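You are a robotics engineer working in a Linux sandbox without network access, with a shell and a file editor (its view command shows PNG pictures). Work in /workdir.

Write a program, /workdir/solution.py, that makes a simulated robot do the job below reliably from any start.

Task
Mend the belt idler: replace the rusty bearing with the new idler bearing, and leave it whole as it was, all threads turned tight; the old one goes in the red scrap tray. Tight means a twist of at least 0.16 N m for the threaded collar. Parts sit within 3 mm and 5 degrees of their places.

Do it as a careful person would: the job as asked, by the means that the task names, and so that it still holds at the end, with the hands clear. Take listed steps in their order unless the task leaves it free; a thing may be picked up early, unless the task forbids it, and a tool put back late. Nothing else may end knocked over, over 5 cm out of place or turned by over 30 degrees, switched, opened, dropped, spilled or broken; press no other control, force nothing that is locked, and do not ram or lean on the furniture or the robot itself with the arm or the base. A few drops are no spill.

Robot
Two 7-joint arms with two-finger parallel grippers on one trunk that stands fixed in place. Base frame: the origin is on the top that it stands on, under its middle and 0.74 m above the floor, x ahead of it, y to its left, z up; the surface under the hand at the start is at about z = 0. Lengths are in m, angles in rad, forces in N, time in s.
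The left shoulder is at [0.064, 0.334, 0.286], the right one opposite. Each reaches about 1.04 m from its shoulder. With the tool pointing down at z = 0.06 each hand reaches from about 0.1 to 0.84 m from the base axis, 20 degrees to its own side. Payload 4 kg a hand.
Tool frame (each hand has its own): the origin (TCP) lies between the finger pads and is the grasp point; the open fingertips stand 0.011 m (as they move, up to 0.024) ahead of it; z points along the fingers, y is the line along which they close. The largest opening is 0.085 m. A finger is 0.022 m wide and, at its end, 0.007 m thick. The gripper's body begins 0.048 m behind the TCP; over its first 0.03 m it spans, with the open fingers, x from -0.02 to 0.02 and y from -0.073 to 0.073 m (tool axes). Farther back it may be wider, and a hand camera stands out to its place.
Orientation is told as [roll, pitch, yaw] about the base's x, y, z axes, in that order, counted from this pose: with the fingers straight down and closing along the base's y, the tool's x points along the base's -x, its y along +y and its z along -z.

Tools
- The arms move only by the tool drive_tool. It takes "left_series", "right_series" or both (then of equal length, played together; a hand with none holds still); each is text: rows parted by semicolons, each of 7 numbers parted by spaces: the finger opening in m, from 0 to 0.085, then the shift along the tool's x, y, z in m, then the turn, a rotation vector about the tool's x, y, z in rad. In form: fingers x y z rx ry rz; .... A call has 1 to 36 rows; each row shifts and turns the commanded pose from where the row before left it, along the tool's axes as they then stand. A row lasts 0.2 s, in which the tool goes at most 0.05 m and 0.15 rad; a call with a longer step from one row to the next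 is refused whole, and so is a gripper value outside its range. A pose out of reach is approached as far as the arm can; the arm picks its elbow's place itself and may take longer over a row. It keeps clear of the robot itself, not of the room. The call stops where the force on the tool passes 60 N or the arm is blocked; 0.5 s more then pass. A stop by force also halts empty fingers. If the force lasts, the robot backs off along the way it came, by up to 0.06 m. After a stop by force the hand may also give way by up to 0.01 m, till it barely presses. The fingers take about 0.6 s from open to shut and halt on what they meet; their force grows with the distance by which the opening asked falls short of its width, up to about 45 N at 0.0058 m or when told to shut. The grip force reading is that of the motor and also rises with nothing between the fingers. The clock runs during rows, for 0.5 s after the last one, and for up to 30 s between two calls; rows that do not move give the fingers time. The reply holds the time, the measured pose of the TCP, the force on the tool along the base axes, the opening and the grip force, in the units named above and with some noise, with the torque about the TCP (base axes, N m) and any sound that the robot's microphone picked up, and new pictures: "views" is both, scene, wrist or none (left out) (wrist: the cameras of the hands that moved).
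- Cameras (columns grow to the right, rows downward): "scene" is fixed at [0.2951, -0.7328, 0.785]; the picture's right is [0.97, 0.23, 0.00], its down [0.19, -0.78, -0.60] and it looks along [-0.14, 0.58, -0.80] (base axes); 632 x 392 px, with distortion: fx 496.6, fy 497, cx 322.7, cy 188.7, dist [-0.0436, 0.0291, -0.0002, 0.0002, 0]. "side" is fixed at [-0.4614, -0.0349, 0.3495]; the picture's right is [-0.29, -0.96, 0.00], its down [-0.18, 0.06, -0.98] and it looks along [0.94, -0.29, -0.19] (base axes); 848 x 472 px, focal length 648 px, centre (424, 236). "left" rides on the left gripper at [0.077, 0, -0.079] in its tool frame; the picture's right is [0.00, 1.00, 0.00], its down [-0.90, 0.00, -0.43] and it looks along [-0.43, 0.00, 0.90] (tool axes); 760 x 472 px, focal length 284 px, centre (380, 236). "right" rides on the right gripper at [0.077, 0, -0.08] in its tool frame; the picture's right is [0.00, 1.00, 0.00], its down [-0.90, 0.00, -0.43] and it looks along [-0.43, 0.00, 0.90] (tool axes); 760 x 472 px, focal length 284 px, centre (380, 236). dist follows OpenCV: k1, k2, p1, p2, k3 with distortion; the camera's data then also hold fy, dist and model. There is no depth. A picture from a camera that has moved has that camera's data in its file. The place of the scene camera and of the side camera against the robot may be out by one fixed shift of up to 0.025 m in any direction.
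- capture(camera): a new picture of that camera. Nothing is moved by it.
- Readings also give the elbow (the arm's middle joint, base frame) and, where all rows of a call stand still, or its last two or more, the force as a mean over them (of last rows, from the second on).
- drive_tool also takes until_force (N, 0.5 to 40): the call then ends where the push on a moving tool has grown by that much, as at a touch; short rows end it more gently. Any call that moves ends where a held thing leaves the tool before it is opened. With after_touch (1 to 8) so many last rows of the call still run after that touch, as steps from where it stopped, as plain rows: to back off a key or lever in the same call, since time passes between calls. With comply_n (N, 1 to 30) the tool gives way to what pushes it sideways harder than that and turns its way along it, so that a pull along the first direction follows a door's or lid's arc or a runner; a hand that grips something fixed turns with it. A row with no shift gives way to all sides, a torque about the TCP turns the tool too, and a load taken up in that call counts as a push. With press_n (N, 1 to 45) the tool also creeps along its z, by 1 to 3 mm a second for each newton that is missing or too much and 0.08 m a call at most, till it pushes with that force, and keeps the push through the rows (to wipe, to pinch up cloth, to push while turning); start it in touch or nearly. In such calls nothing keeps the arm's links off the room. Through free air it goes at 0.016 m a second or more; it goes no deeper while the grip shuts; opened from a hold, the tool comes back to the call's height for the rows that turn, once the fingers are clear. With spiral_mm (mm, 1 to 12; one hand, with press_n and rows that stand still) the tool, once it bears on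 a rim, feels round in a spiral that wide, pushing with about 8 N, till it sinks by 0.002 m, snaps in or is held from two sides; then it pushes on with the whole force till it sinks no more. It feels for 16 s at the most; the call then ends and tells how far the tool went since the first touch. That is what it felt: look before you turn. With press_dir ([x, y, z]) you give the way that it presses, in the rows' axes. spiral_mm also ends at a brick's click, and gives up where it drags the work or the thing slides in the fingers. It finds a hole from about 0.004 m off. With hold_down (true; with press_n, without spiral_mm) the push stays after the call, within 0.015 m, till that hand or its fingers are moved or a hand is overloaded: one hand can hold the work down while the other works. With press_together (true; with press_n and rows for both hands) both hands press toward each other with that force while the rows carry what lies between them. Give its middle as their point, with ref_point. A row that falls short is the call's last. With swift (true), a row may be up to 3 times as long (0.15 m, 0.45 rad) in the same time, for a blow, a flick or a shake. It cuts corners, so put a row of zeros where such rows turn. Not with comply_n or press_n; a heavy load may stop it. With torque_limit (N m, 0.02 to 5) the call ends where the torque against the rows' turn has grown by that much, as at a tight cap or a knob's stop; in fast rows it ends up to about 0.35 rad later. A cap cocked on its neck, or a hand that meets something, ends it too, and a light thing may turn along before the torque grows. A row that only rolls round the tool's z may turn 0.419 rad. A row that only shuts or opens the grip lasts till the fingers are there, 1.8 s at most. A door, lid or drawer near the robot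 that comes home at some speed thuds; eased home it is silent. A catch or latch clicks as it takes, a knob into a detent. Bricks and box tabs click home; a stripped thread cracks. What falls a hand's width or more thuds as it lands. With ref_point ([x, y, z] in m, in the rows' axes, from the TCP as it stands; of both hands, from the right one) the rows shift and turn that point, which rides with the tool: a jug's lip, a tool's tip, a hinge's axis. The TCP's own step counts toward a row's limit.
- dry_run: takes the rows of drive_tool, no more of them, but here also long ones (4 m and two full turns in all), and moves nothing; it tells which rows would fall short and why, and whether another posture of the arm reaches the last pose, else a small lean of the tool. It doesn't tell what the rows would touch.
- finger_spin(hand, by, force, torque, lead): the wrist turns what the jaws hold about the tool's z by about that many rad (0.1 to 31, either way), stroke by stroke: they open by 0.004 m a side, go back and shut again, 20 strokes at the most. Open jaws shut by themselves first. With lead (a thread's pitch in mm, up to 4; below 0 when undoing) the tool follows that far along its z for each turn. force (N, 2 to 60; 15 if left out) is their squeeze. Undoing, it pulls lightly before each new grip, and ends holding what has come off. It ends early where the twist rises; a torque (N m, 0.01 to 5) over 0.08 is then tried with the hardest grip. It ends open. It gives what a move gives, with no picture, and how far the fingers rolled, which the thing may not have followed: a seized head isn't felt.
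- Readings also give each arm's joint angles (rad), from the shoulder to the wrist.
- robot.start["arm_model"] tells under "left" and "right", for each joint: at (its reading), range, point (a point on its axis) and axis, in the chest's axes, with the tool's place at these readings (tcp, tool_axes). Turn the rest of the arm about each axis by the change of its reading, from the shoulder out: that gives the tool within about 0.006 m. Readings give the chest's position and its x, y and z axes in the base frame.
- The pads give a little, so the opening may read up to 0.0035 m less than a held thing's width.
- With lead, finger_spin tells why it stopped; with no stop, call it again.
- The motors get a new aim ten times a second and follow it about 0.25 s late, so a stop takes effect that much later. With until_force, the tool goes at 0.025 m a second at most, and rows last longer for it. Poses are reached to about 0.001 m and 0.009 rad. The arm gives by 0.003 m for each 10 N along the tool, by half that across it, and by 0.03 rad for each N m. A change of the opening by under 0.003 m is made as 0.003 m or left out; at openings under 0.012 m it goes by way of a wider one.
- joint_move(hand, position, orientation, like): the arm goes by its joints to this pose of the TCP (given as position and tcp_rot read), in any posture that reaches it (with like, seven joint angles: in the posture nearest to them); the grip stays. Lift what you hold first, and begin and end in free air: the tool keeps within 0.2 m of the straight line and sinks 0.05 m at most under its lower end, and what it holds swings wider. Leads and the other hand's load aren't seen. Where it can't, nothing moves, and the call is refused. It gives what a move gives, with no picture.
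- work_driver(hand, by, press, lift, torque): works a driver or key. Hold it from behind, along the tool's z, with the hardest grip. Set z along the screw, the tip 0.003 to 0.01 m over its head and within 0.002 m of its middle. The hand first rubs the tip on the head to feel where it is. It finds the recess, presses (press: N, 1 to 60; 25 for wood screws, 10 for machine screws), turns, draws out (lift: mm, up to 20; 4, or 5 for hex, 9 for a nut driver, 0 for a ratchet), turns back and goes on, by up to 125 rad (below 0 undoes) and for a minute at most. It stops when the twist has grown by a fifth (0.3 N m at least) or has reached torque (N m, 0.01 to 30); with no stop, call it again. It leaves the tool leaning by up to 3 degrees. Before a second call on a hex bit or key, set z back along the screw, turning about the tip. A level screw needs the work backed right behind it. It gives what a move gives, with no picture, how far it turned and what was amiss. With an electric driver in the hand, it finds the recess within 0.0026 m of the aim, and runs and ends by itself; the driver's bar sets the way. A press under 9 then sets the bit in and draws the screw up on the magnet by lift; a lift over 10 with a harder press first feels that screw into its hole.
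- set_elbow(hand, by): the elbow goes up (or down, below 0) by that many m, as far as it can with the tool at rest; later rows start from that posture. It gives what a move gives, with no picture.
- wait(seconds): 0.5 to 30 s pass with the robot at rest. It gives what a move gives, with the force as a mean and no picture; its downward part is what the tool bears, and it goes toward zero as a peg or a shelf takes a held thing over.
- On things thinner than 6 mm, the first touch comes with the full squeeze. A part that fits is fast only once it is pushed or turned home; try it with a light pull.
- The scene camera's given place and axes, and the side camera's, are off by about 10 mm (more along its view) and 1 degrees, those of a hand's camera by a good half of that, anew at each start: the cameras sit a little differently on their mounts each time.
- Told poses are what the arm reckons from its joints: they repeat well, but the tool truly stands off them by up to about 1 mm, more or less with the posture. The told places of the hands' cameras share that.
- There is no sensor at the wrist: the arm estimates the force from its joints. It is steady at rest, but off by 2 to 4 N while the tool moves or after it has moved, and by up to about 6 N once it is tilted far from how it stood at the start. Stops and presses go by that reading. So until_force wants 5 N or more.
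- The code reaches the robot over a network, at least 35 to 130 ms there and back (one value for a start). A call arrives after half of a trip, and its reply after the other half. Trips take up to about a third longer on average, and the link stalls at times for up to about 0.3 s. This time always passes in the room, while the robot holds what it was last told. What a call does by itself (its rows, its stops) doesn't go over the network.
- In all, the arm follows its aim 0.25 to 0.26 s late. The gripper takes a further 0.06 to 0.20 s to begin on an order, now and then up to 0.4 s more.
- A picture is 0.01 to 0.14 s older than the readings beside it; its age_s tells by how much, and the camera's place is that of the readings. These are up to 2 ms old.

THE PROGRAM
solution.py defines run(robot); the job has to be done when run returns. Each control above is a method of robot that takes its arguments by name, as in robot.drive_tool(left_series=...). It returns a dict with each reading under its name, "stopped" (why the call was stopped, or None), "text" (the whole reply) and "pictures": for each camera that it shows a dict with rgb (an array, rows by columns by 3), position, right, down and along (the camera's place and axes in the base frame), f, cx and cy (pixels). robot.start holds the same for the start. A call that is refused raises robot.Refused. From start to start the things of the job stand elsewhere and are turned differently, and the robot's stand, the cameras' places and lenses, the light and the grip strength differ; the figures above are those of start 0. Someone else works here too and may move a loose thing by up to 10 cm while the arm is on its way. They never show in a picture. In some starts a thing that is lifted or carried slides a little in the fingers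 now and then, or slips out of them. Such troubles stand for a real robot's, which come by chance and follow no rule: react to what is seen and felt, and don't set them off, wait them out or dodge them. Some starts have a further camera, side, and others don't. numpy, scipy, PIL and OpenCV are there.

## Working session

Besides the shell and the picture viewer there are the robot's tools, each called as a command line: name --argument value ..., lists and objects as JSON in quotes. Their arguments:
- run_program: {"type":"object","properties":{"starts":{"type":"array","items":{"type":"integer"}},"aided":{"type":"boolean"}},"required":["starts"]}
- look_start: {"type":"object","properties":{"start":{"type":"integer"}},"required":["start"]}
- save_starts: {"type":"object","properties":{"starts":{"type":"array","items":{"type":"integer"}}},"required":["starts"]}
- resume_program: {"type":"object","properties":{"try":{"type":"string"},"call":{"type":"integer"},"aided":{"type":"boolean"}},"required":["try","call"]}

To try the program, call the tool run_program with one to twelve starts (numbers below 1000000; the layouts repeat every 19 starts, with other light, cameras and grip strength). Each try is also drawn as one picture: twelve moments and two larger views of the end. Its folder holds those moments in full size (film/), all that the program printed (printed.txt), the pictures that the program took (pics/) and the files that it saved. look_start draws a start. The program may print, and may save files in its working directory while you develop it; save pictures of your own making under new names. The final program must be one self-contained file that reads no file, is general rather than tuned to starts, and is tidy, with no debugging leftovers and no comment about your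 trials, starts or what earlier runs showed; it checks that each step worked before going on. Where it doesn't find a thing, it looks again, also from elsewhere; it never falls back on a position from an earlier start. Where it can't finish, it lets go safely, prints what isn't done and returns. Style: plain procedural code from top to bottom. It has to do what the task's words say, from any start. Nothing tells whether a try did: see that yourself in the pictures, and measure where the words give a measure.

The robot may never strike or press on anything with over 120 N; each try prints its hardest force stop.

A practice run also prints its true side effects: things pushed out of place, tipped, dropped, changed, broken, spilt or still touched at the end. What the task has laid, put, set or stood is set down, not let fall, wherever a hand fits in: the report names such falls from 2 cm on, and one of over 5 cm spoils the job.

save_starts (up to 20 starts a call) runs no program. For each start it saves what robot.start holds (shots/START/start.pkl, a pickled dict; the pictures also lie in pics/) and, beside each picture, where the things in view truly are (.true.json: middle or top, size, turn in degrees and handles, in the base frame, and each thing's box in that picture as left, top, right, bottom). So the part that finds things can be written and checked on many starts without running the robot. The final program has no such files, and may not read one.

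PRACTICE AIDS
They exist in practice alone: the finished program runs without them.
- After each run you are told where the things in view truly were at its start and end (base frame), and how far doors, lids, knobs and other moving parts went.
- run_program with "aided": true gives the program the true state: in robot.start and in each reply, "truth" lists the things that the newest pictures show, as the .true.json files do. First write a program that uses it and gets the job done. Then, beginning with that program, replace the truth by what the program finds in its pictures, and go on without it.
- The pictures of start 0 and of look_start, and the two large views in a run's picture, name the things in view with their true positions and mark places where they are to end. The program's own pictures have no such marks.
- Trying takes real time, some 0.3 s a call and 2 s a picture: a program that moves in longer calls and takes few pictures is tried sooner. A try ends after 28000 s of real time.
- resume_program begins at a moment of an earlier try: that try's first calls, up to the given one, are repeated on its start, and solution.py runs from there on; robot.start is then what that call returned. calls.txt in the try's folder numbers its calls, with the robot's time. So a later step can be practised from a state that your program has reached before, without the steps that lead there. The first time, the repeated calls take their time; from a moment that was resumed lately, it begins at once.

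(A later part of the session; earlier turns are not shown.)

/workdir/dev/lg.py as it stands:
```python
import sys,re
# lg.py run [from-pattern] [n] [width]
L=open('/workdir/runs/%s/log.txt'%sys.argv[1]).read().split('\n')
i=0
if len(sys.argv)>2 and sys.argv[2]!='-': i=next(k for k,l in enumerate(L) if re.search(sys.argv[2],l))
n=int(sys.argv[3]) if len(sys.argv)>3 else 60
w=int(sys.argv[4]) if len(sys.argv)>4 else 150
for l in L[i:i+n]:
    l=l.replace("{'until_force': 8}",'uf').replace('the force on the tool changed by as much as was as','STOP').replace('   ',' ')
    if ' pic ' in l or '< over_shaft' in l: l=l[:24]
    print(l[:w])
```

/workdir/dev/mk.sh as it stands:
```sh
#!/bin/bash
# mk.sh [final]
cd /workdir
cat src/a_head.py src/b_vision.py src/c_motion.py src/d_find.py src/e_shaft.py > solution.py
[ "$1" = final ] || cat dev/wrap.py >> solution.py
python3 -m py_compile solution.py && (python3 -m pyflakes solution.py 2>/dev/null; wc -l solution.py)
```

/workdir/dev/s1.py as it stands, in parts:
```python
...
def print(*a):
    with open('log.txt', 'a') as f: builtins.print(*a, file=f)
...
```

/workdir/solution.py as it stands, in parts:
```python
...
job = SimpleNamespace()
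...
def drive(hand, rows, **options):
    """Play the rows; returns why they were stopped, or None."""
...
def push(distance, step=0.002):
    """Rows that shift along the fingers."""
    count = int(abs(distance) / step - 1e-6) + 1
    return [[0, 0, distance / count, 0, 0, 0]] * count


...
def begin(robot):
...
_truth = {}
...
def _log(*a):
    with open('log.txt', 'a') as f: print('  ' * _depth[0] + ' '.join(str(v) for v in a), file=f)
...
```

```bash
cd /workdir && python3 dev/lg.py 018_start13 '> scrap' 175 135 | grep -v "over_shaft\|> probe" | cut -c1-125
```

```text
> scrap
  > take rusty ([0.3053 -0.1181])
  > approach right rusty 0.0000
  #184 r t280 327.5 15.5 65.9 y0.03 l0.00 w5.1 F -0 -2 -0 T-0.08 o50.7/0  
  #185 r t280 328.1 16.1 65.8 y0.03 l0.00 w5.1 F 0 -1 -1 T-0.04 o50.7/0  
  #186 pic 16 idl(212 30
  < approach [0.3273 0.0157 0.0262 6.3162 0.0000] 
  #187 r t282 327.5 15.5 46.7 y0.03 l0.00 w5.1 F -2 -0 2 T0.15 o50.7/0  
  #188 r t283 327.1 15.8 26.5 y0.03 l0.00 w5.0 F 1 0 1 T0.05 o50.7/0 uf 
  #189 r t285 327.2 15.8 26.6 y0.03 l0.01 w5.1 F -0 -0 1 T0.16 o34.7/43  
  #190 r t286 326.6 15.6 66.0 y0.03 l0.00 w5.1 F -1 0 -3 T-0.06 o34.7/44  
  < take (right,0.0000) idl(212 30 8|0) bea(266 150 8|0) pul(64 120 16|0) idl(64 120 32|0) col(280 77 7|0) cap(149 -23 8|0) r
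  > put right rusty [0.3053 -0.1181] 0.0000
  #192 r t289 305.8 -118.4 69.6 y-0.16 l0.00 w5.1 F -2 -1 -1 T0.11 o34.3/44  
  #193 r t290 305.5 -117.5 70.1 y-0.17 l0.00 w5.1 F 1 0 -2 T-0.12 o34.3/44  
  #194 pic 17 idl(212 30
  #195 r t293 305.0 -118.5 31.8 y-0.16 l-0.01 w5.0 F -1 1 2 T-0.09 o34.3/44 uf STOP  
  #196 r t294 305.4 -118.3 31.8 y-0.17 l0.00 w5.0 F -2 0 0 T-0.08 o34.3/43 uf STOP  
  #197 r t295 305.4 -118.3 31.7 y-0.17 l0.00 w5.0 F -2 0 0 T-0.08 o51.7/0  
  #198 r t296 304.9 -118.3 71.0 y-0.16 l0.01 w5.1 F -0 -2 -1 T-0.24 o51.7/0  
  < put True idl(212 30 8|0) pul(64 120 16|0) idl(64 120 32|0) col(280 77 7|0) cap(149 -23 8|0) rus(305 -118 12|0) tra(305 -1
< scrap None 
> mount new
  > fetch new
  > take new
  > approach right new 0.3500
    #200 r t299 215.7 24.7 67.6 y-0.83 l0.34 w4.7 F -1 -1 -2 T-0.03 o51.7/0  
    #201 r t300 215.9 24.5 68.5 y-0.83 l0.35 w4.7 F -1 -1 -2 T0.00 o51.7/0  
    #202 pic 18 idl(212 
  < approach [0.2153 0.0247 0.0287 5.4503 0.3500] 
  #203 r t301 214.6 24.7 49.1 y-0.83 l0.34 w4.7 F -1 -1 1 T-0.03 o51.7/0  
  #204 r t302 216.2 24.7 28.0 y-0.84 l0.35 w4.7 F -1 -2 0 T-0.05 o51.7/0 uf 
  #205 r t304 216.3 24.7 28.3 y-0.84 l0.35 w4.7 F -1 -3 1 T-0.05 o34.7/44  
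  #206 r t305 216.3 24.5 69.4 y-0.84 l0.35 w4.7 F -0 -1 -1 T-0.03 o34.7/44  
  < take (right,0.3500) idl(212 30 49|0) bea(266 150 8|0) pul(64 120 16|0) idl(64 120 32|0) col(280 77 7|0) cap(149 -23 8|0) 
  > park right new 0.3500
  > put right new [0.1080 0.0560] 0.3500
  < put False idl(212 30 49|0) bea(266 150 8|0) pul(64 120 16|0) idl(64 120 32|0) col(280 77 7|0) cap(149 -23 8|0) tra(305 -1
  > put right new [0.3280 0.0160] 0.3500
  < put False idl(212 30 49|0) bea(266 150 8|0) pul(64 120 16|0) idl(64 120 32|0) col(280 77 7|0) cap(149 -23 8|0) tra(305 -1
  > put right new [0.2840 0.0040] 0.3500
    #208 r t309 280.1 -0.4 68.4 y-2.15 l0.35 w4.0 F 1 0 -0 T0.03 o34.7/44  
    #209 r t309 280.3 -0.4 68.3 y-2.15 l0.35 w4.0 F 1 0 -0 T0.03 o34.7/44 {'hand': 'right', 'by': 0.2} 
    #210 r t310 281.2 -0.8 68.2 y-2.15 l0.35 w4.0 F -0 -0 -0 T0.01 o34.7/44  
    #211 pic 19 idl(285 
    #212 r t314 280.7 -0.9 28.2 y-2.15 l0.35 w3.9 F -1 -1 2 T0.04 o34.7/43 uf STOP  
    #213 r t315 280.9 -0.3 28.0 y-2.14 l0.36 w3.9 F 0 -1 -1 T0.11 o34.7/44 uf STOP  
    #214 r t316 281.1 -0.2 28.1 y-2.14 l0.35 w3.9 F -1 -0 0 T0.03 o51.7/0  
    #215 r t317 280.4 -0.8 69.4 y-2.14 l0.35 w4.0 F -0 -0 -2 T-0.06 o51.7/0  
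  < put True idl(285 6 8|0) bea(266 150 8|0) pul(64 120 16|0) idl(64 120 32|0) col(280 77 7|0) cap(149 -23 8|0) tra(305 -131 
  < park True 
  > take new
  > approach right new 0.0000
    #217 r t320 284.9 4.2 65.4 y-1.70 l-0.00 w4.0 F -0 -0 0 T-0.06 o51.7/0  
    #218 r t320 283.2 3.4 66.3 y-1.70 l-0.00 w4.0 F -1 -0 -0 T-0.01 o51.7/0  
    #219 pic 20 idl(285 
  < approach [0.2842 0.0046 0.0262 4.5854 0.0000] 
  #220 r t322 284.1 4.3 45.9 y-1.70 l0.00 w4.0 F -1 -1 1 T-0.07 o51.7/0  
  #221 r t323 284.5 5.2 26.4 y-1.70 l-0.00 w4.0 F -1 -0 1 T-0.07 o51.7/0 uf 
  #222 r t325 284.4 5.1 26.6 y-1.70 l-0.00 w4.0 F -1 -1 1 T-0.05 o34.3/44  
  #223 r t326 284.5 5.5 66.3 y-1.70 l-0.00 w4.0 F -0 0 -2 T-0.05 o34.3/44  
  < take (right,0.0000) idl(285 6 48|0) pul(64 120 16|0) idl(64 120 32|0) col(280 77 7|0) cap(149 -23 8|0) rus(305 -118 12|0)
  < fetch None 
  #225 r t328 179.0 58.9 154.9 y-1.85 l0.01 w3.4 F 0 -1 -1 T0.01 o34.3/44  
  #226 r t329 178.9 58.4 155.4 y-1.86 l-0.00 w3.4 F 1 -0 -2 T0.05 o34.3/44  
  > insert new
  #227 r t332 179.9 59.2 110.0 y-1.86 l-0.00 w3.5 F 0 2 -6 T-0.05 o34.3/44 uf STOP  
  #228 r t333 179.8 59.5 107.0 y-1.85 l0.00 w3.5 F 1 2 -3 T-0.19 o34.3/44 uf STOP  
  #229 r t334 179.5 59.6 105.9 y-1.86 l0.00 w3.5 F 2 4 -1 T-0.17 o34.3/44 uf STOP  
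  #230 r t336 179.8 59.5 105.7 y-1.86 l0.00 w3.5 F 1 1 0 T0.00 o34.3/45 uf STOP  
  #231 r t338 179.9 59.5 97.1 y-1.86 l0.00 w3.5 F -1 -4 16 T0.01 o34.3/44  
  < insert None idl(180 60 79|0) pul(64 120 16|0) idl(64 120 32|0) col(280 77 7|0) cap(149 -23 8|0) rus(305 -118 12|0) tra(30
  #232 r t339 179.9 59.4 97.0 y-1.86 l0.00 w3.5 F -1 -1 2 T0.00 o51.7/0  
  #233 r t340 179.3 59.0 147.5 y-1.86 l0.00 w3.4 F -2 0 -0 T-0.22 o51.7/0  
  #235 r t342 179.3 58.6 156.0 y-1.86 l0.00 w3.4 F 0 0 -0 T-0.12 o18.4/0  
  #236 r t342 179.3 58.7 154.4 y-1.86 l-0.00 w3.4 F -1 1 -1 T-0.07 o18.4/0  
  #237 r t346 179.0 58.3 110.5 y-1.86 l0.00 w3.5 F -1 -2 1 T0.12 o18.4/0 uf STOP  
  #238 r t347 178.9 58.6 110.5 y-1.86 l0.00 w3.5 F -1 -0 2 T0.01 o18.4/0 uf STOP  
  < probe 0.0700 idl(180 60 78|0) pul(64 120 16|0) idl(64 120 32|0) col(280 77 7|0) cap(149 -23 8|0) rus(305 -118 12|0) tra(3
  #239 r t350 178.9 58.7 80.0 y-1.86 l0.00 w3.5 F -6 -9 42 T0.00 o17.3/8 {'press_n': 42} 
  #240 r t350 179.1 57.3 79.9 y-1.86 l0.00 w3.5 F -1 -2 4 T0.01 o18.4/1  the held thing left the tool; the commanded pose i  
  #242 r t352 179.4 59.6 154.9 y-1.86 l0.00 w3.4 F -1 -1 1 T-0.07 o18.0/0  
  #243 r t353 179.3 58.2 154.9 y-1.86 l0.00 w3.4 F -0 0 -0 T-0.12 o18.0/0  
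  #244 r t358 179.0 58.4 80.1 y-1.86 l-0.00 w3.5 F -1 -1 2 T-0.10 o18.0/0 uf STOP  
  #245 r t359 178.8 58.8 80.1 y-1.85 l-0.00 w3.5 F -2 -0 1 T-0.01 o18.4/0 uf STOP  
  < probe 0.0396 idl(180 60 48|0) pul(64 120 16|0) idl(64 120 32|0) col(280 77 7|0) cap(149 -23 8|0) rus(305 -118 12|0) tra(3
  #246 r t360 179.9 58.5 155.2 y-1.86 l0.00 w3.4 F -1 0 -2 T-0.09 o18.0/0  
< mount None idl(180 60 48|0) pul(64 120 16|0) idl(64 120 32|0) col(280 77 7|0) cap(149 -23 8|0) rus(305 -118 12|0) tra(305 -
> mount spacer
  > fetch spacer
  > take spacer
  > approach right spacer 0.0000
    #248 r t363 263.4 148.2 65.7 y-1.96 l0.00 w3.4 F 1 -1 -1 T-0.07 o37.1/0  
    #249 r t364 264.3 147.4 66.9 y-1.96 l0.00 w3.5 F -0 -1 -2 T-0.10 o37.1/0  
    #250 pic 21 idl(180 
  < approach [0.2654 0.1490 0.0262 4.3191 0.0000] 
  #251 r t365 265.1 149.3 45.7 y-1.96 l-0.01 w3.5 F -0 0 0 T0.00 o37.1/0  
  #252 r t366 265.5 148.6 26.2 y-1.96 l0.00 w3.5 F 0 1 -0 T0.02 o37.1/0 uf 
  #253 r t368 265.5 148.7 26.5 y-1.96 l0.00 w3.5 F 0 1 0 T0.00 o20.7/44  
  #254 r t368 265.3 148.4 66.1 y-1.96 l0.00 w3.5 F -1 0 -2 T-0.15 o20.7/44  
  < take (right,0.0000) idl(180 60 48|0) bea(266 149 48|0) pul(64 120 16|0) idl(64 120 32|0) col(280 77 7|0) cap(149 -23 8|0)
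  < fetch None 
  #256 r t371 179.5 59.0 154.7 y-1.86 l0.00 w3.4 F -1 0 0 T-0.01 o20.7/44  
  #257 r t371 179.6 59.2 154.5 y-1.85 l0.00 w3.4 F 1 -0 -1 T0.03 o20.7/43  
  > insert spacer
  #258 r t376 179.8 58.7 82.2 y-1.86 l-0.01 w3.5 F -0 -0 2 T0.00 o20.7/44 uf STOP  
  #259 r t377 179.7 58.7 82.2 y-1.86 l-0.00 w3.5 F -0 -1 1 T0.01 o20.7/44 uf STOP  
  < insert None idl(180 60 48|0) bea(180 60 64|0) pul(64 120 16|0) idl(64 120 32|0) col(280 77 7|0) cap(149 -23 8|0) tra(305 
  #260 r t378 179.7 58.6 82.2 y-1.86 l0.00 w3.5 F -1 -0 -0 T-0.03 o36.4/0  
  #261 r t380 179.5 59.2 155.5 y-1.86 l0.00 w3.4 F -1 0 0 T-0.07 o36.4/0  
  #263 r t381 179.7 59.1 155.3 y-1.86 l-0.00 w3.4 F -1 0 0 T-0.12 o17.7/0  
  #264 r t382 179.0 58.1 154.1 y-1.86 l-0.00 w3.4 F 0 -0 -0 T-0.11 o17.7/0  
  #265 r t386 179.7 59.8 95.9 y-1.86 l0.01 w3.4 F -4 -1 1 T-0.19 o17.7/0 uf STOP  
  #266 r t387 179.7 59.6 96.0 y-1.86 l0.01 w3.4 F -0 -2 3 T-0.01 o17.7/0 uf STOP  
  < probe 0.0555 idl(180 60 48|0) bea(180 60 64|1) pul(64 120 16|0) idl(64 120 32|0) col(280 77 7|0) cap(149 -23 8|0) tra(305
  #267 r t388 179.0 60.1 155.6 y-1.85 l0.00 w3.4 F -0 -0 -2 T-0.17 o17.7/0  
< mount None idl(180 60 48|0) bea(180 60 64|0) pul(64 120 16|0) idl(64 120 32|0) col(280 77 7|0) cap(149 -23 8|0) tra(305 -13
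> mount pulley
  > fetch pulley
  > take pulley
  > approach right pulley 0.0000
    #269 r t391 64.0 115.6 65.0 y-1.57 l0.00 w3.4 F -0 -1 0 T-0.09 o74.5/0  
    #270 r t392 64.3 116.3 67.1 y-1.57 l0.00 w3.4 F -1 1 -1 T0.08 o74.5/0  
    #271 pic 22 idl(180 
  < approach [0.0638 0.1181 0.0262 4.7124 0.0000] 
  #272 r t393 64.4 117.7 45.8 y-1.57 l-0.00 w3.4 F -1 0 0 T0.17 o74.5/0  
  #273 r t394 63.1 118.6 26.2 y-1.57 l0.00 w3.4 F -1 -0 1 T0.00 o74.5/0 uf 
  #274 r t396 63.5 118.7 26.4 y-1.57 l0.00 w3.4 F -2 -0 2 T-0.01 o56.8/44  
  #275 r t397 63.3 118.4 66.7 y-1.57 l0.00 w3.4 F 0 0 -5 T0.05 o56.8/44  
  < take (right,0.0000) idl(180 60 48|0) pul(63 119 56|0) idl(63 120 72|0) col(280 77 7|0) cap(149 -23 8|0) tra(305 -131 14|0
  < fetch None 
  #277 r t399 179.4 59.4 154.4 y-1.85 l0.00 w3.4 F -0 1 -5 T-0.21 o56.8/44  
  #278 r t400 179.2 59.2 155.4 y-1.85 l-0.01 w3.4 F -1 -1 -4 T-0.05 o56.8/44  
  > insert pulley
  #279 r t405 179.7 59.0 74.7 y-1.85 l0.00 w3.5 F 1 0 -3 T-0.01 o56.8/44 uf STOP  
  #280 r t406 179.7 59.0 74.7 y-1.85 l0.00 w3.4 F 0 1 -3 T-0.01 o56.8/44 uf STOP  
  < insert None idl(180 60 48|0) pul(180 60 64|0) idl(180 60 80|0) col(280 77 7|0) cap(149 -23 8|0) tra(305 -131 14|0)
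  #281 r t408 179.0 58.3 74.7 y-1.85 l0.00 w3.4 F -2 0 -1 T0.04 o74.5/0  
  #282 r t409 179.3 58.6 155.7 y-1.85 l-0.00 w3.4 F -1 -1 -1 T-0.14 o74.5/0  
  #284 r t410 179.5 58.5 154.0 y-1.85 l-0.00 w3.4 F -2 -1 0 T-0.17 o42.5/0  
  #285 r t411 178.7 59.1 155.7 y-1.86 l0.01 w3.3 F -3 1 -1 T0.02 o42.5/0  
  #286 r t415 179.2 59.2 101.9 y-1.86 l0.00 w3.4 F -2 -1 3 T0.19 o42.5/1 uf STOP  
  #287 r t416 179.4 59.4 101.9 y-1.85 l-0.00 w3.4 F -1 0 2 T0.13 o42.5/0 uf STOP  
  < probe 0.0454 idl(180 60 48|0) pul(180 60 64|0) idl(180 60 80|0) col(280 77 7|0) cap(149 -23 8|0) tra(305 -131 14|0)
  #288 r t417 179.7 59.4 155.2 y-1.85 l-0.00 w3.4 F -0 -1 -2 T-0.19 o42.5/0  
< mount None idl(180 60 48|0) pul(180 60 64|0) idl(180 60 80|0) col(280 77 7|0) cap(149 -23 8|0) tra(305 -131 14|0)
> mount collar
  > fetch collar
  > take collar
  > approach right collar 0.0000
    #290 r t421 279.6 76.1 65.1 y-0.48 l0.01 w4.7 F -2 0 0 T-0.04 o46.2/0  
    #291 r t422 279.4 76.1 67.0 y-0.48 l-0.00 w4.7 F -3 -1 -0 T-0.01 o46.2/0  
    #292 pic 23 idl(180 
  < approach [0.2805 0.0754 0.0262 5.8025 0.0000] 
  #293 r t423 280.9 75.1 45.2 y-0.49 l0.00 w4.7 F -0 1 0 T0.01 o46.2/0  
  #294 r t424 280.3 74.7 26.9 y-0.48 l0.00 w4.7 F -1 -0 1 T-0.03 o46.2/0 uf 
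  #295 r t426 280.3 74.8 27.2 y-0.48 l0.00 w4.7 F -1 -1 1 T-0.01 o29.6/44  
```

```bash
cd /workdir && python3 dev/lg.py 018_start13 '> insert collar' 130 135 | grep -v "over_shaft\|> probe" | cut -c1-125 | awk 'NR<26 || NR>58'; python3 dev/lg.py 018_start13 '> unscrew' 48 100 | grep -v "o46"
```

```text
  > insert collar
  #300 r t433 179.6 59.2 121.6 y-1.85 l0.00 w3.4 F -0 1 -2 T-0.04 o29.6/44 uf STOP  
  #301 r t434 179.6 59.2 121.6 y-1.85 l0.00 w3.4 F -1 0 -0 T-0.01 o29.6/44 uf STOP  
  < insert None idl(180 60 48|0) pul(180 60 64|0) idl(180 60 80|0) col(180 60 101|0) cap(149 -23 8|0) rus(305 -118 12|0) tra(
  #302 r t436 178.6 59.0 121.8 y-1.85 l-0.00 w3.4 F -1 1 -0 T0.02 o46.2/0  
  #303 r t437 178.8 58.7 155.1 y-1.85 l-0.00 w3.4 F -2 -2 -1 T0.06 o46.2/0  
  #305 r t438 179.2 59.2 155.0 y-1.85 l-0.00 w3.4 F -2 -1 -0 T-0.01 o18.4/0  
  #306 r t439 179.1 59.2 155.0 y-1.85 l0.00 w3.4 F -0 1 -0 T-0.11 o18.4/0  
  #307 r t441 179.4 59.2 132.6 y-1.85 l0.00 w3.4 F -1 -1 1 T-0.01 o18.4/0 uf STOP  
  #308 r t442 179.4 59.1 132.6 y-1.85 l0.00 w3.4 F -0 0 2 T-0.02 o18.4/0 uf STOP  
  < probe 0.0941 idl(180 60 48|0) pul(180 60 64|0) idl(180 60 80|0) col(180 60 101|0) cap(149 -23 8|0) rus(305 -118 12|0) tra
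  #309 r t443 179.3 59.0 135.8 y-1.85 l0.01 w3.4 F -2 -2 -0 T-0.17 o18.4/0  
  #310 r t444 179.4 59.1 135.7 y-1.85 l-0.00 w3.4 F -2 -0 -0 T-0.07 o46.2/0  
  #311 r t446 179.7 58.2 120.0 y-1.86 l0.00 w3.4 F 0 -0 1 T0.11 o46.2/0 uf 
  #312 r t447 179.5 58.3 120.2 y-1.87 l0.00 w3.4 F 0 0 1 T0.11 o29.6/43  
  > tighten
  #313 r t448 179.5 58.3 120.2 y-1.87 l0.00 w3.4 F 0 0 1 T0.12 o46.2/0  
  #314 r t450 180.1 58.4 120.1 y-0.25 l-0.00 w4.1 F -1 -0 -0 T-0.09 o46.2/0  
  #315 r t450 178.0 58.9 120.0 y-0.26 l-0.00 w4.1 F -1 -1 -1 T0.11 o46.2/0  
  #316 r t452 178.2 60.0 120.2 y-0.26 l-0.00 w4.1 F 0 3 -1 T-0.06 o29.6/44  
  #317 r t455 181.4 59.2 119.4 y2.82 l0.00 w2.1 F 4 0 2 T-0.16 o29.6/44 {'torque_limit': 0.35} 
  #318 r t457 181.4 59.1 119.4 y2.82 l0.00 w2.1 F -0 1 1 T-0.17 o46.2/0  
  #319 r t460 178.3 59.2 118.7 y-0.25 l-0.00 w4.0 F 0 -0 -0 T0.13 o46.2/0  
  #320 r t461 179.4 58.7 119.1 y-0.26 l0.00 w4.0 F -1 -0 -1 T0.00 o46.2/0  
  #321 r t462 179.7 59.6 119.0 y-0.26 l0.00 w4.0 F 0 2 -2 T0.12 o29.6/44  
  #355 r t527 178.3 58.4 115.5 y-1.86 l0.00 w3.0 F -2 0 -1 T0.05 o46.2/0  
  #356 r t529 179.2 57.8 115.4 y-1.86 l-0.00 w3.0 F 1 -1 -0 T0.07 o29.6/44  
  #357 r t530 179.2 57.8 115.4 y-1.86 l-0.00 w3.0 F 1 -1 -0 T0.09 o29.6/44  
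  #358 r t531 179.2 57.8 115.4 y-1.86 l-0.00 w3.0 F 1 -1 -0 T0.06 o29.6/43  
  #359 r t532 179.2 57.8 115.4 y-1.86 l-0.00 w3.0 F 1 -1 -0 T0.06 o29.6/43  
  #360 r t532 179.2 57.8 115.4 y-1.86 l-0.00 w3.0 F 1 -1 -0 T0.06 o29.6/44  
  #361 r t533 179.2 57.8 115.4 y-1.86 l-0.00 w3.0 F 1 -1 -0 T0.05 o29.6/44  
  #362 r t534 179.2 57.8 115.4 y-1.86 l-0.00 w3.0 F 1 -1 -0 T0.05 o29.6/43  
  #363 r t538 178.1 58.1 115.3 y-2.45 l0.00 w2.5 F -2 0 -1 T0.46 o29.9/43  
  #364 r t538 178.1 58.1 115.3 y-2.45 l0.00 w2.5 F -2 0 -1 T0.43 o29.9/44  
  #365 r t539 178.1 58.1 115.3 y-2.45 l0.00 w2.5 F -2 0 -1 T0.44 o29.9/44  
  #366 r t540 178.1 58.1 115.3 y-2.45 l0.00 w2.5 F -2 0 -1 T0.41 o29.9/44  
  #367 r t541 178.1 58.1 115.3 y-2.45 l0.00 w2.5 F -2 0 -1 T0.41 o29.9/44  
  #368 r t541 178.1 58.1 115.3 y-2.45 l0.00 w2.5 F -2 -0 -1 T0.42 o29.9/43  
  #369 r t542 178.1 58.1 115.3 y-2.45 l0.00 w2.5 F -2 0 -1 T0.40 o29.9/44  
  < tighten 0.3567 idl(180 60 48|0) pul(180 60 64|0) idl(180 60 80|0) col(180 60 95|0) cap(149 -23 8|0) rus(305 -118 12|0) tr
  #370 r t543 178.1 58.1 115.3 y-2.46 l0.00 w2.5 F -2 0 -2 T0.06 o45.6/0  
  #371 r t544 178.4 57.7 155.0 y-2.46 l0.00 w2.5 F -2 -0 -2 T-0.10 o45.9/0  
  #373 r t546 179.3 59.0 154.8 y-1.86 l0.00 w3.0 F -2 1 1 T-0.07 o18.0/0  
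  #374 r t547 179.4 59.4 154.9 y-1.85 l-0.01 w3.0 F -2 -1 1 T-0.16 o18.0/0  
  #375 r t550 179.3 59.4 126.2 y-1.85 l0.00 w3.0 F -2 -1 1 T0.10 o18.0/0 uf STOP  
  #376 r t551 179.3 59.4 126.3 y-1.85 l0.00 w3.0 F 1 -2 1 T-0.09 o17.7/0 uf STOP  
  < probe 0.0878 idl(180 60 48|0) pul(180 60 64|0) idl(180 60 80|0) col(180 60 95|0) cap(149 -23 8|0) rus(305 -118 12|0) tra(
  #377 r t552 179.4 59.0 155.3 y-1.85 l0.00 w3.0 F -1 -2 -1 T-0.06 o18.0/0  
< mount None idl(180 60 48|0) pul(180 60 64|0) idl(180 60 80|0) col(180 60 95|0) cap(149 -23 8|0) rus(305 -118 12|0) tra(305 
> mount cap
  > fetch cap
  > take cap
  > approach right cap 0.0000
    #379 r t554 147.5 -23.8 66.5 y-2.52 l-0.00 w2.4 F -3 -1 1 T0.11 o32.6/0  
    #380 r t555 147.4 -23.8 65.4 y-2.51 l-0.00 w2.4 F -1 -1 0 T0.14 o32.6/0  
    #381 pic 24 idl(180 
  < approach [0.1484 -0.0241 0.0262 3.7728 0.0000] 
  #382 r t556 148.8 -24.3 46.2 y-2.50 l-0.00 w2.4 F -2 -0 3 T0.00 o32.6/0  
  #383 r t558 148.4 -23.8 26.6 y-2.51 l0.01 w2.4 F -2 -0 2 T0.01 o32.6/0 uf 
  #384 r t559 148.4 -23.9 26.7 y-2.51 l0.01 w2.4 F -2 0 2 T0.00 o16.7/44  
  #385 r t560 148.7 -24.6 67.0 y-2.51 l0.01 w2.4 F -1 0 -0 T-0.17 o16.7/44  
  < take (right,0.0000) idl(180 60 48|0) pul(180 60 64|0) idl(180 60 80|0) col(180 60 95|0) cap(149 -24 48|0) rus(305 -118 12
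  < fetch None 
  #387 r t562 179.7 59.7 154.1 y-1.86 l0.00 w3.0 F -3 -1 0 T-0.10 o16.7/44  
  #388 r t563 178.9 58.9 155.4 y-1.85 l0.00 w3.0 F -0 -2 -2 T-0.03 o16.7/44  
  > insert cap
  #389 r t565 179.3 58.7 130.9 y-1.86 l-0.00 w3.0 F -0 0 2 T0.10 o16.7/44 uf STOP  
  #390 r t566 179.3 58.9 130.9 y-1.86 l-0.00 w3.0 F -2 -1 2 T0.09 o16.7/43 uf STOP  
  < insert None idl(180 60 48|0) pul(180 60 64|0) idl(180 60 80|0) col(180 60 95|0) cap(180 60 112|0) rus(305 -118 12|0) tra(
  #391 r t567 179.3 58.8 130.8 y-1.86 l-0.00 w3.0 F -2 -0 1 T0.10 o32.6/0  
  #392 r t568 178.4 58.2 155.5 y-1.86 l0.00 w3.0 F -2 0 -1 T-0.07 o32.6/0  
  #394 r t569 180.0 59.3 154.9 y-1.86 l0.00 w3.0 F -3 -1 -0 T0.10 o0.0/36  
  #395 r t570 179.6 59.5 154.9 y-1.86 l-0.00 w3.0 F -1 -1 -2 T0.10 o0.0/35  
  #396 r t572 178.9 58.9 143.0 y-1.86 l-0.00 w3.0 F -0 -0 1 T-0.06 o0.0/34 uf STOP  
  #397 r t573 179.1 59.3 143.0 y-1.86 l-0.00 w3.0 F -1 1 2 T-0.05 o0.0/34 uf STOP  
  < probe 0.1035 idl(180 60 48|0) pul(180 60 64|0) idl(180 60 80|0) col(180 60 95|0) cap(180 60 112|0) rus(305 -118 12|0) tra
  #398 r t576 179.0 59.2 141.4 y-1.86 l0.00 w3.0 F -3 -11 43 T0.02 o0.0/34 {'press_n': 42}  ['heard: snap'] 
  #399 r t577 179.1 59.2 141.5 y-1.85 l0.00 w3.0 F -3 -9 36 T0.17 o0.0/34  
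  #401 r t578 179.2 59.0 141.8 y-1.85 l0.00 w3.0 F -2 0 8 T0.21 o0.0/34  
  #403 r t579 179.4 58.1 153.3 y-2.08 l-0.01 w2.8 F -1 1 -1 T0.01 o0.0/35  
  #404 r t580 179.2 59.1 154.7 y-2.08 l0.00 w2.8 F -2 -1 -0 T0.08 o0.0/35  
  #405 r t582 179.3 58.8 141.8 y-2.08 l0.00 w2.8 F -2 -1 1 T0.06 o0.0/34 uf STOP  
  > unscrew
  #79 r t95 179.8 59.1 114.5 y-1.85 l-0.00 w3.1 F 1 0 0 T0.04 o45.6/0  
  #80 r t96 178.6 59.5 115.0 y2.82 l-0.00 w2.3 F 0 0 -1 T-0.05 o45.6/0  
  #81 r t97 179.9 58.3 114.2 y2.83 l-0.00 w2.4 F -1 0 -0 T-0.07 o45.6/0  
  #82 r t99 180.5 59.4 114.3 y2.84 l-0.01 w2.4 F -2 2 -1 T-0.08 o29.9/44  
  #83 r t102 178.6 59.9 114.9 y-0.24 l0.01 w3.8 F -3 7 -14 T-0.08 o29.2/44  
  #87 r t109 179.9 59.8 115.1 y2.83 l0.00 w2.4 F 1 2 1 T-0.04 o29.6/44  
  #88 r t112 179.8 59.6 116.0 y-0.25 l-0.00 w3.8 F -2 2 -16 T-0.01 o29.6/44  
  #92 r t119 179.9 59.8 116.2 y2.83 l0.00 w2.0 F 0 2 -0 T-0.10 o29.9/44  
  #93 r t122 180.1 59.8 117.0 y-0.25 l-0.01 w3.9 F 1 7 -16 T-0.18 o29.6/44  
  #94 r t124 180.1 59.8 117.0 y-0.24 l-0.01 w3.9 F 0 1 0 T-0.12 o45.6/0  
  #95 r t127 179.4 59.2 123.3 y2.81 l0.00 w2.1 F -1 -0 -1 T-0.12 o45.6/0  
  #96 r t128 179.0 58.5 116.9 y2.83 l0.00 w2.1 F -1 0 -1 T0.14 o45.6/0  
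  #97 r t129 179.4 59.8 117.1 y2.83 l-0.00 w2.2 F 0 2 -1 T-0.03 o29.9/44  
  #98 r t133 180.5 59.7 117.7 y-0.25 l0.00 w4.0 F 2 7 -17 T-0.08 o29.9/43  
  #99 r t134 180.5 59.8 117.7 y-0.24 l0.00 w4.0 F -0 0 -1 T-0.01 o45.6/0  
  #100 r t137 179.6 58.6 123.1 y2.81 l0.00 w2.2 F -0 2 -2 T-0.08 o45.9/0  
  #101 r t138 178.1 58.3 117.8 y2.83 l0.00 w2.2 F -1 -0 0 T-0.12 o45.9/0  
  #102 r t139 179.2 59.8 118.5 y2.83 l0.00 w2.2 F 1 3 -0 T-0.01 o29.9/44  
  #103 r t142 180.5 59.6 119.1 y-0.25 l-0.01 w4.0 F 4 4 -17 T-0.04 o29.9/44  
  #104 r t144 180.6 59.7 119.2 y-0.25 l-0.01 w4.0 F -1 -1 -1 T-0.08 o45.6/0  
  #105 r t147 178.7 58.9 124.6 y2.82 l0.00 w2.2 F 0 0 -1 T-0.18 o45.6/0  
  #106 r t148 179.2 58.7 119.9 y2.83 l-0.01 w2.2 F -0 0 0 T-0.03 o45.9/0  
  #107 r t149 179.8 60.1 119.3 y2.83 l-0.00 w2.2 F -1 2 1 T-0.18 o29.6/43  
  #108 r t153 180.3 59.5 120.0 y-0.25 l0.00 w4.1 F 3 5 -14 T-0.03 o29.6/44  
  #109 r t154 180.2 59.5 120.0 y-0.24 l0.00 w4.1 F -1 -0 -0 T0.07 o45.6/0  
  #110 r t157 178.7 58.6 126.0 y2.81 l-0.00 w2.2 F 0 -0 -0 T-0.11 o45.6/0  
  #111 r t158 180.2 58.6 120.1 y2.83 l-0.00 w2.2 F -1 2 1 T0.05 o45.6/0  
  #112 r t160 180.5 59.7 120.3 y2.83 l0.00 w2.2 F 0 2 0 T0.09 o29.2/44  
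  #113 r t163 179.3 59.8 121.1 y-0.25 l0.00 w4.1 F -0 6 -17 T0.00 o29.2/44  
  #117 r t170 179.7 59.8 122.2 y2.83 l-0.00 w2.2 F -1 4 -1 T-0.09 o29.6/43  
  #118 r t173 179.5 59.0 128.7 y-0.26 l0.00 w4.0 F 0 -1 -2 T-0.12 o29.6/43  
  < unscrew None 
  #119 r t175 179.5 58.9 155.3 y-0.26 l-0.00 w4.1 F -0 0 -2 T-0.09 o29.6/43  
  > park right collar
  > put right collar [0.2800 0.0760] 0.0000
  #121 r t177 279.8 76.0 65.1 y-0.48 l0.00 w4.0 F -2 -0 -0 T-0.04 o29.6/43  
  #122 r t179 279.3 76.1 65.5 y-0.48 l0.00 w4.5 F 0 -0 -1 T-0.03 o29.6/44 {'hand': 'right', 'by': 0.
  #123 r t180 280.3 76.0 66.7 y-0.48 l0.00 w4.5 F -1 1 -2 T-0.17 o29.6/44  
```

```bash
cd /workdir && cat > dev/ov.py <<'EOF'
import sys,re
# overview of a run: calls of the main steps, with the time, and oddities
for run in sys.argv[1:]:
    L=open('/workdir/runs/%s/log.txt'%run).read().split('\n')
    out=[];t=0;dry=0
    for l in L:
        s=l.strip()
        m=re.match(r'#(\d+) [lr] t(\d+)',s)
        if m: n,t=m.groups()
        if ' dry:' in s: dry+=1; continue
        if s.startswith('> '):
            w=s.split()
            if w[1] in('remove','mount','scrap','search','calibrate'): out.append('\n  [#%s t%s] '%(n if t else 0,t)*(l[0]=='>')+w[1].upper()+':'+' '.join(w[2:3]))
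            if w[1]=='approach': out.append('app(%s %s)'%(w[2][0],w[4][:4]))
        elif s.startswith('< '):
            w=s.split()
            if dry and w[1] in('put','approach','over_shaft','make_way','search','calibrate','survey'): out.append('dry*%d'%dry); dry=0
            if w[1]=='probe': out.append('p='+(w[2] if w[2]=='None' else '%.1f'%(1000*float(w[2]))))
            if w[1]=='put': out.append('put' if w[2]=='True' else 'put-')
            if w[1]=='tighten': out.append('T='+w[2])
            if w[1]=='approach' and w[2]=='None': out.append('NONE')
        elif m:
            if 'left the tool' in s: out.append('SLIP#'+n)
            elif 'passed its limit' in s: out.append('FORCE#'+n)
            elif 'spiral' in s: out.append('SPIRAL#'+n)
            elif 'press_n' in s: out.append('press')
            elif 'block' in s or 'short' in s: out.append('BLOCK#'+n)
            h=re.findall(r'heard: ([^\']*)',s)
            if h: out.append('"%s"'%','.join(h))
        elif s.startswith(('real','Trace','File')) or 'Error' in s: out.append('\n  '+s[:100])
    print(run,' '.join(out))
EOF
python3 dev/ov.py 018_start0 018_start4 018_start13
```

```text
018_start0 
  [#20 t28] CALIBRATE:left 
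  [#51 t62] REMOVE:cap p=102.4 "pop" put 
  [#69 t88] REMOVE:collar p=88.1 put 
  [#127 t200] REMOVE:pulley p=45.4 SLIP#137 p=45.7 BLOCK#149 SLIP#158 dry*7 put- p=45.4 BLOCK#169 SLIP#178 dry*7 put- p=45.7 BLOCK#190 SLIP#199 dry*7 put- p=45.3 BLOCK#211 SLIP#220 dry*7 put- p=45.8 dry*7 put 
  [#247 t345] REMOVE:spacer p=55.2 put- put 
  [#265 t376] REMOVE:rusty p=39.8 put 
  [#283 t405] SCRAP: app(l 0.00) put 
  [#299 t425] MOUNT:new app(l 0.35) put- put- put app(l 0.00) p=81.8 press p=39.6 
  [#346 t490] MOUNT:spacer app(l 0.00) NONE app(r -0.2) CALIBRATE:right NONE app(r 0.35) dry*1 put app(l 0.00) dry*4 p=55.0 
  [#431 t597] MOUNT:pulley app(l 0.00) BLOCK#436 dry*30 dry*50 p=45.6 
  [#538 t641] MOUNT:collar app(l 0.00) p=94.0 T=0.2817 p=88.0 
  [#627 t776] MOUNT:cap app(l 0.00) p=103.5 press "snap" p=102.4 
  real 968.3337562084198 clock 816.2
018_start4 
  [#19 t26] CALIBRATE:left 
  [#50 t59] REMOVE:cap p=102.7 "pop" put 
  [#68 t82] REMOVE:collar p=88.3 put 
  [#126 t188] REMOVE:pulley p=45.7 SLIP#136 p=45.9 SLIP#148 p=45.9 BLOCK#160 SLIP#162 put- p=45.8 BLOCK#174 SLIP#176 put- p=45.8 put 
  [#196 t301] REMOVE:spacer p=55.5 dry*6 put- put- put 
  [#220 t330] REMOVE:rusty p=39.7 put 
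  [#239 t359] SCRAP: app(r 0.00) CALIBRATE:right put 
  [#289 t425] MOUNT:new app(l 0.00) app(l 0.00) p=79.9 press p=40.0 
  [#335 t485] MOUNT:spacer app(l 0.00) p=55.6 
  [#356 t515] MOUNT:pulley app(l 0.00) p=45.8 
  [#377 t544] MOUNT:collar app(l 0.00) p=94.2 T=0.2433 p=88.3 
  [#466 t678] MOUNT:cap app(l 0.00) SPIRAL#480 p=103.9 press "snap" p=102.6 
  real 749.814975976944 clock 719.0
018_start13 
  [#19 t22] CALIBRATE:right 
  [#51 t58] REMOVE:cap p=102.2 "pop" put 
  [#69 t82] REMOVE:collar p=88.1 put 
  [#128 t187] REMOVE:pulley p=45.3 put 
  [#146 t216] REMOVE:spacer p=55.0 put 
  [#164 t244] REMOVE:rusty p=39.7 put- put 
  [#182 t276] SCRAP: app(r 0.00) put 
  [#198 t296] MOUNT:new app(r 0.35) put- put- put app(r 0.00) p=70.0 press SLIP#240 p=39.6 
  [#246 t360] MOUNT:spacer app(r 0.00) p=55.5 
  [#267 t388] MOUNT:pulley app(r 0.00) p=45.4 
  [#288 t417] MOUNT:collar app(r 0.00) p=94.1 T=0.3567 p=87.8 
  [#377 t552] MOUNT:cap app(r 0.00) p=103.5 press "snap" p=102.3 
  real 609.8512828350067 clock 586.1
```

```bash
cd /workdir && python3 dev/lg.py 018_start0 '#133 ' 36 210 | grep -v over_shaft; echo; python3 dev/lg.py 018_start0 '> mount pulley' 24 210;  python3 dev/lg.py 018_start4 '> insert cap' 9 700
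```

```text
  #133 l t209 226.6 -255.0 104.3 y1.84 l0.00 w2.8 F -0 -0 0 T0.16 o42.1/0  
  #134 l t210 226.6 -254.9 104.3 y1.84 l0.00 w2.8 F -0 -0 0 T0.16 o74.1/0  
  #135 l t213 226.1 -255.2 71.8 y1.85 l0.00 w2.9 F -1 -0 3 T0.24 o74.1/0 uf 
  #136 l t214 226.7 -254.9 73.0 y1.85 l0.00 w2.9 F 2 1 4 T0.21 o57.3/45  
  #137 l t219 226.5 -260.3 166.1 y1.84 l0.03 w2.9 F 0 -1 1 T0.17 o0.0/33  the held thing left the tool; the commanded pose i  
  #138 l t221 226.8 -260.9 166.1 y1.84 l0.03 w2.9 F -0 -1 2 T0.00 o74.1/0  
  #139 l t222 226.0 -260.7 165.9 y1.84 l0.03 w2.9 F 1 -1 -0 T0.10 o74.1/0  
  > probe pulley
  #141 l t223 228.1 -255.5 154.8 y1.84 l0.00 w2.9 F -1 -1 2 T0.23 o42.1/0  
  #142 l t224 226.1 -254.9 155.3 y1.84 l0.00 w2.9 F -1 1 2 T-0.08 o42.1/0  
  #143 l t228 226.1 -255.0 102.2 y1.84 l0.00 w2.9 F -1 1 3 T0.24 o42.1/0 uf STOP  
  #144 l t229 226.2 -255.0 102.2 y1.84 l0.00 w2.9 F -1 1 1 T0.17 o42.1/0 uf STOP  
  < probe 0.0457 idl(354 -392 8|0) pul(226 -254 64|0) idl(227 -254 82|0) col(240 -80 7|0) cap(175 -325 8|0) rus(226 -254 48|0) tra(301 -197 14|0)
  #145 l t230 226.2 -254.7 104.9 y1.84 l0.00 w2.9 F -0 -1 1 T0.06 o42.1/0  
  #146 l t231 226.2 -254.7 104.9 y1.84 l0.00 w2.9 F 0 0 2 T0.01 o74.1/0  
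  #147 l t233 225.9 -255.4 71.3 y1.84 l0.00 w2.9 F -1 -1 3 T0.18 o74.1/0 uf 
  #148 l t235 226.8 -255.5 71.8 y1.84 l0.00 w2.9 F 4 -0 3 T0.08 o56.9/45  
  #149 l t240 223.6 -245.0 95.1 y1.84 l-0.08 w2.9 F 2 -1 -1 T0.01 o56.9/45  the arm was blocked; the commanded pose is now the  
  > park left pulley
  > put left pulley [0.0480 -0.2000] 0.0000
  #150 dry: left hand would fall short: row 3, 4, 5, 6, 7 (row 3: the arm would meet the other arm; short by 0.029 m and 0.122 rad; another po
  #151 dry: left hand would fall short: row 4, 5, 6, 7, 8, 9, 10, 11, 12 (row 4: the arm would meet the other arm; short by 0.004 m and 0.052 
  #152 dry: left hand would fall short: row 4, 5, 6, 7, 8, 9, 10, 11, 12, 13 (row 4: the arm would meet the other arm; short by 0.003 m and 0.
  #153 dry: left hand would fall short: row 6, 7, 8, 9, 10, 11, 12 (row 6: the arm would meet the other arm; short by 0.014 m and 0.105 rad; a
  #154 dry: left hand would fall short: row 5, 6, 7, 8, 9, 10, 11, 12, 13, 14 (row 5: the arm would meet the other arm; short by 0.018 m and 0
  #155 dry: left hand would fall short: row 3, 4, 5, 6, 7, 8 (row 3: the arm would meet the other arm; short by 0.008 m and 0.035 rad; another
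  #156 dry: left hand would fall short: row 5, 6, 7, 8, 9, 10, 11, 12, 13, 14, 15 (row 5: the arm would meet the other arm; short by 0.014 m a
  #158 l t243 224.4 -248.7 153.2 y1.85 l-0.06 w3.0 F -0 -0 1 T0.12 o0.0/36  the held thing left the tool; the commanded pose i  
  < put False idl(354 -392 8|0) pul(226 -254 64|0) idl(226 -254 83|0) col(240 -80 7|0) cap(175 -325 8|0) rus(226 -254 48|0) tra(301 -197 14|0)
  < park False 
  #159 l t244 224.9 -248.6 154.1 y1.86 l-0.06 w3.0 F 0 -0 1 T0.11 o74.5/0  
  #160 l t245 225.1 -248.6 154.9 y1.86 l-0.06 w3.0 F 1 -0 3 T0.10 o74.5/0  
  > probe pulley

> mount pulley
  > fetch pulley
  > take pulley
  > approach left pulley 0.0000
    #432 dry: left hand would fall short: row 6, 7 (row 6: the arm would meet the other arm; short by 0.098 m and 0.0 rad; another posture of th
    #433 dry: left hand would fall short: row 5, 6, 7, 8, 9, 10, 11, 12 (row 5: the arm would meet the other arm; short by 0.022 m and 0.262 rad
    #434 dry: left hand would fall short: row 5, 6, 7, 8, 9, 10, 11, 12, 13 (row 5: the arm would meet the other arm; short by 0.02 m and 0.279 
    #436 l t602 137.9 -235.6 269.4 y2.86 l-0.00 w4.2 F -1 -1 2 T0.03 o74.1/0  the arm was blocked (arm near the other arm); the 
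    #437 dry: left hand would fall short: row 2, 3, 4, 5, 6, 7, 8, 9, 10, 11, 12, 13, 14, 15, 16, 17, 18 (row 2: the arm would meet the other ar
    #438 dry: left hand would fall short: row 2, 3, 4, 5, 6, 7, 8, 9, 10, 11, 12 (row 2: the arm would meet the other arm; short by 0.016 m and 
    #439 dry: left hand would fall short: row 2, 3, 4, 5, 6, 7, 8, 9, 10, 11, 12, 13, 14, 15, 16, 17, 18 (row 2: the arm would meet the other ar
    #440 dry: left hand would fall short: row 2, 3, 4, 5, 6, 7, 8, 9 (row 2: the arm would meet the other arm; short by 0.014 m and 0.192 rad; a
    #441 dry: left hand would fall short: row 2, 3, 4, 5, 6, 7, 8, 9, 10, 11, 12, 13 (row 2: the arm would meet the other arm; short by 0.015 m 
    #442 dry: left hand would fall short: row 2, 3, 4, 5 (row 2: the arm would meet the other arm; short by 0.062 m and 0.017 rad; another postu
    #443 dry: left hand would fall short: row 2, 3, 4, 5, 6, 7, 8, 9, 10, 11, 12, 13 (row 2: the arm would meet the other arm; short by 0.015 m 
    #444 dry: left hand would fall short: row 2, 3, 4, 5, 6, 7, 8, 9, 10, 11, 12, 13, 14 (row 2: the arm would meet the other arm; short by 0.00
    #445 dry: left hand would fall short: row 2, 3, 4, 5, 6, 7, 8 (row 2: the arm would meet the other arm; short by 0.034 m and 0.017 rad; anot
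    #446 dry: left hand would fall short: row 2, 3, 4, 5, 6, 7, 8, 9, 10, 11, 12, 13, 14, 15, 16 (row 2: the arm would meet the other arm; short
    #447 dry: left hand would fall short: row 2, 3, 4, 5, 6, 7, 8, 9, 10, 11, 12, 13, 14, 15, 16, 17 (row 2: the arm would meet the other arm; s
    #448 dry: left hand would fall short: row 3, 4, 5, 6, 7, 8 (row 3: the arm would meet the other arm; short by 0.028 m and 0.209 rad; another
    #449 dry: left hand would fall short: row 2, 3, 4, 5, 6, 7, 8, 9, 10, 11, 12, 13, 14, 15, 16, 17, 18 (row 2: the arm would meet the other ar
    #450 dry: left hand would fall short: row 2, 3, 4, 5, 6, 7, 8, 9, 10, 11, 12 (row 2: the arm would meet the other arm; short by 0.038 m and 
    #451 dry: left hand would fall short: row 2, 3, 4, 5, 6, 7, 8, 9, 10, 11, 12, 13, 14, 15, 16, 17, 18 (row 2: the arm would meet the other ar
    #452 dry: left hand would fall short: row 3, 4, 5, 6, 7, 8, 9 (row 3: the arm would meet the other arm; short by 0.021 m and 0.14 rad; anoth
  > insert cap
  #478 l t691 226.6 -254.8 136.1 y1.84 l-0.00 w3.0 F -2 2 2 T-0.21 o16.9/40 uf STOP  
  #479 l t693 226.6 -254.6 136.0 y1.84 l0.00 w3.0 F -1 2 1 T-0.17 o16.9/41 uf STOP  
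  #480 l t695 226.4 -254.2 130.2 y1.84 l0.01 w3.0 F -2 1 1 T-0.16 o16.9/41 {'press_n': 12, 'spiral_mm': 4} it sank and bears again, or is held from two sides; the commanded pose is now the measured one  nt since the first touch: [-0.0003, 0.0005, -0.0057] chest position: [-0.0002, -0.0001, 0.2858] chest axes: [[1.0, 0.0, 0.0], [0.0, 1.0, 0.0], [0.0, 0.0, 1.0]] stops so far: 2 stopped in row 3 (left hand): it sank and bears again, or is held from two sides; the commanded pose is now the measured one
  #481 l t696 226.3 -254.2 130.2 y1.84 l0.01 w3.0 F -2 1 1 T-0.20 o16.9/41 uf STOP  
  < insert None idl(226 -255 48|0) bea(226 -255 64|0) pul(226 -255 64|0) idl(226 -255 80|0) col(226 -255 95|0) cap(226 -255 112|0) rus(379 -476 12|0) tra(389 -488 14|0)
  #482 l t698 226.4 -254.2 130.0 y1.84 l0.01 w3.0 F -2 1 0 T-0.19 o32.8/0  
  #483 l t698 226.2 -254.2 154.6 y1.84 l0.00 w3.0 F -0 1 -1 T-0.32 o32.8/0  
  > probe cap
```

```bash
cd /workdir && cat > dev/x2.py <<'EOF'
def tt(): _log([(t['name'][6:9], t['centre'], t['yaw'], t['tilt']) for t in _truth['all'] if 'idler' in t['name'] and t['centre'][2] > .03])
def _run(robot):
    begin(robot)
    h = job.main = job.active = 'left'
    job.jaws[h] = 0
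    robot.capture(camera='scene'); tt()
    for k in range(12):
        drive(h, push(-0.002)); tt()
    for k in range(6):
        s = 1 if k % 2 else -1
        drive(h, [[0, 0, -0.0006, 0, 0, s * 0.4]] * 4); tt()
EOF
dev/mk.sh; cat dev/x2.py >> solution.py
```

```text
997 solution.py
```

resume_program --try "018_start0" --call 136 --aided true

```text
start 0: the program ran to its end; ended at 235 s after 19 calls; force stops 0; side effects: id pulley is still touched; picture: runs/020_start0/film.png
truly, at the start (base frame, m): idler bearing middle [0.354, -0.392, 0.008], turned 55.0 degrees; idler pulley middle [0.226, -0.255, 0.064], turned -45.0 degrees; idler bearing middle [0.226, -0.255, 0.08], turned -45.0 degrees; threaded collar middle [0.226, -0.255, 0.095], turned -45.0 degrees; grease cap middle [0.226, -0.255, 0.111], turned -45.0 degrees; rusty bearing middle [0.226, -0.255, 0.048], turned -45.0 degrees; red scrap tray top [0.301, -0.197, 0.004], turned -62.0 degrees; leaflet middle [0.376, 0.016, 0.133], turned -43.0 degrees; scrap tray middle [0.301, -0.197, 0.014], turned -62.0 degrees
truly, at the end (base frame, m): idler bearing middle [0.354, -0.392, 0.008], turned 55.0 degrees; bearing spacer middle [0.226, -0.254, 0.064], turned -44.0 degrees; idler pulley middle [0.227, -0.256, 0.099], turned -41.0 degrees; idler bearing middle [0.227, -0.257, 0.115], turned -44.0 degrees; threaded collar middle [0.24, -0.08, 0.007], turned -140.0 degrees; grease cap middle [0.175, -0.325, 0.008], turned 40.0 degrees; rusty bearing middle [0.226, -0.254, 0.048], turned -44.0 degrees; red scrap tray top [0.301, -0.197, 0.004], turned -62.0 degrees; scrap tray middle [0.301, -0.197, 0.014], turned -62.0 degrees; leaflet middle [0.376, 0.016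, 0.133], turned -43.0 degrees
```

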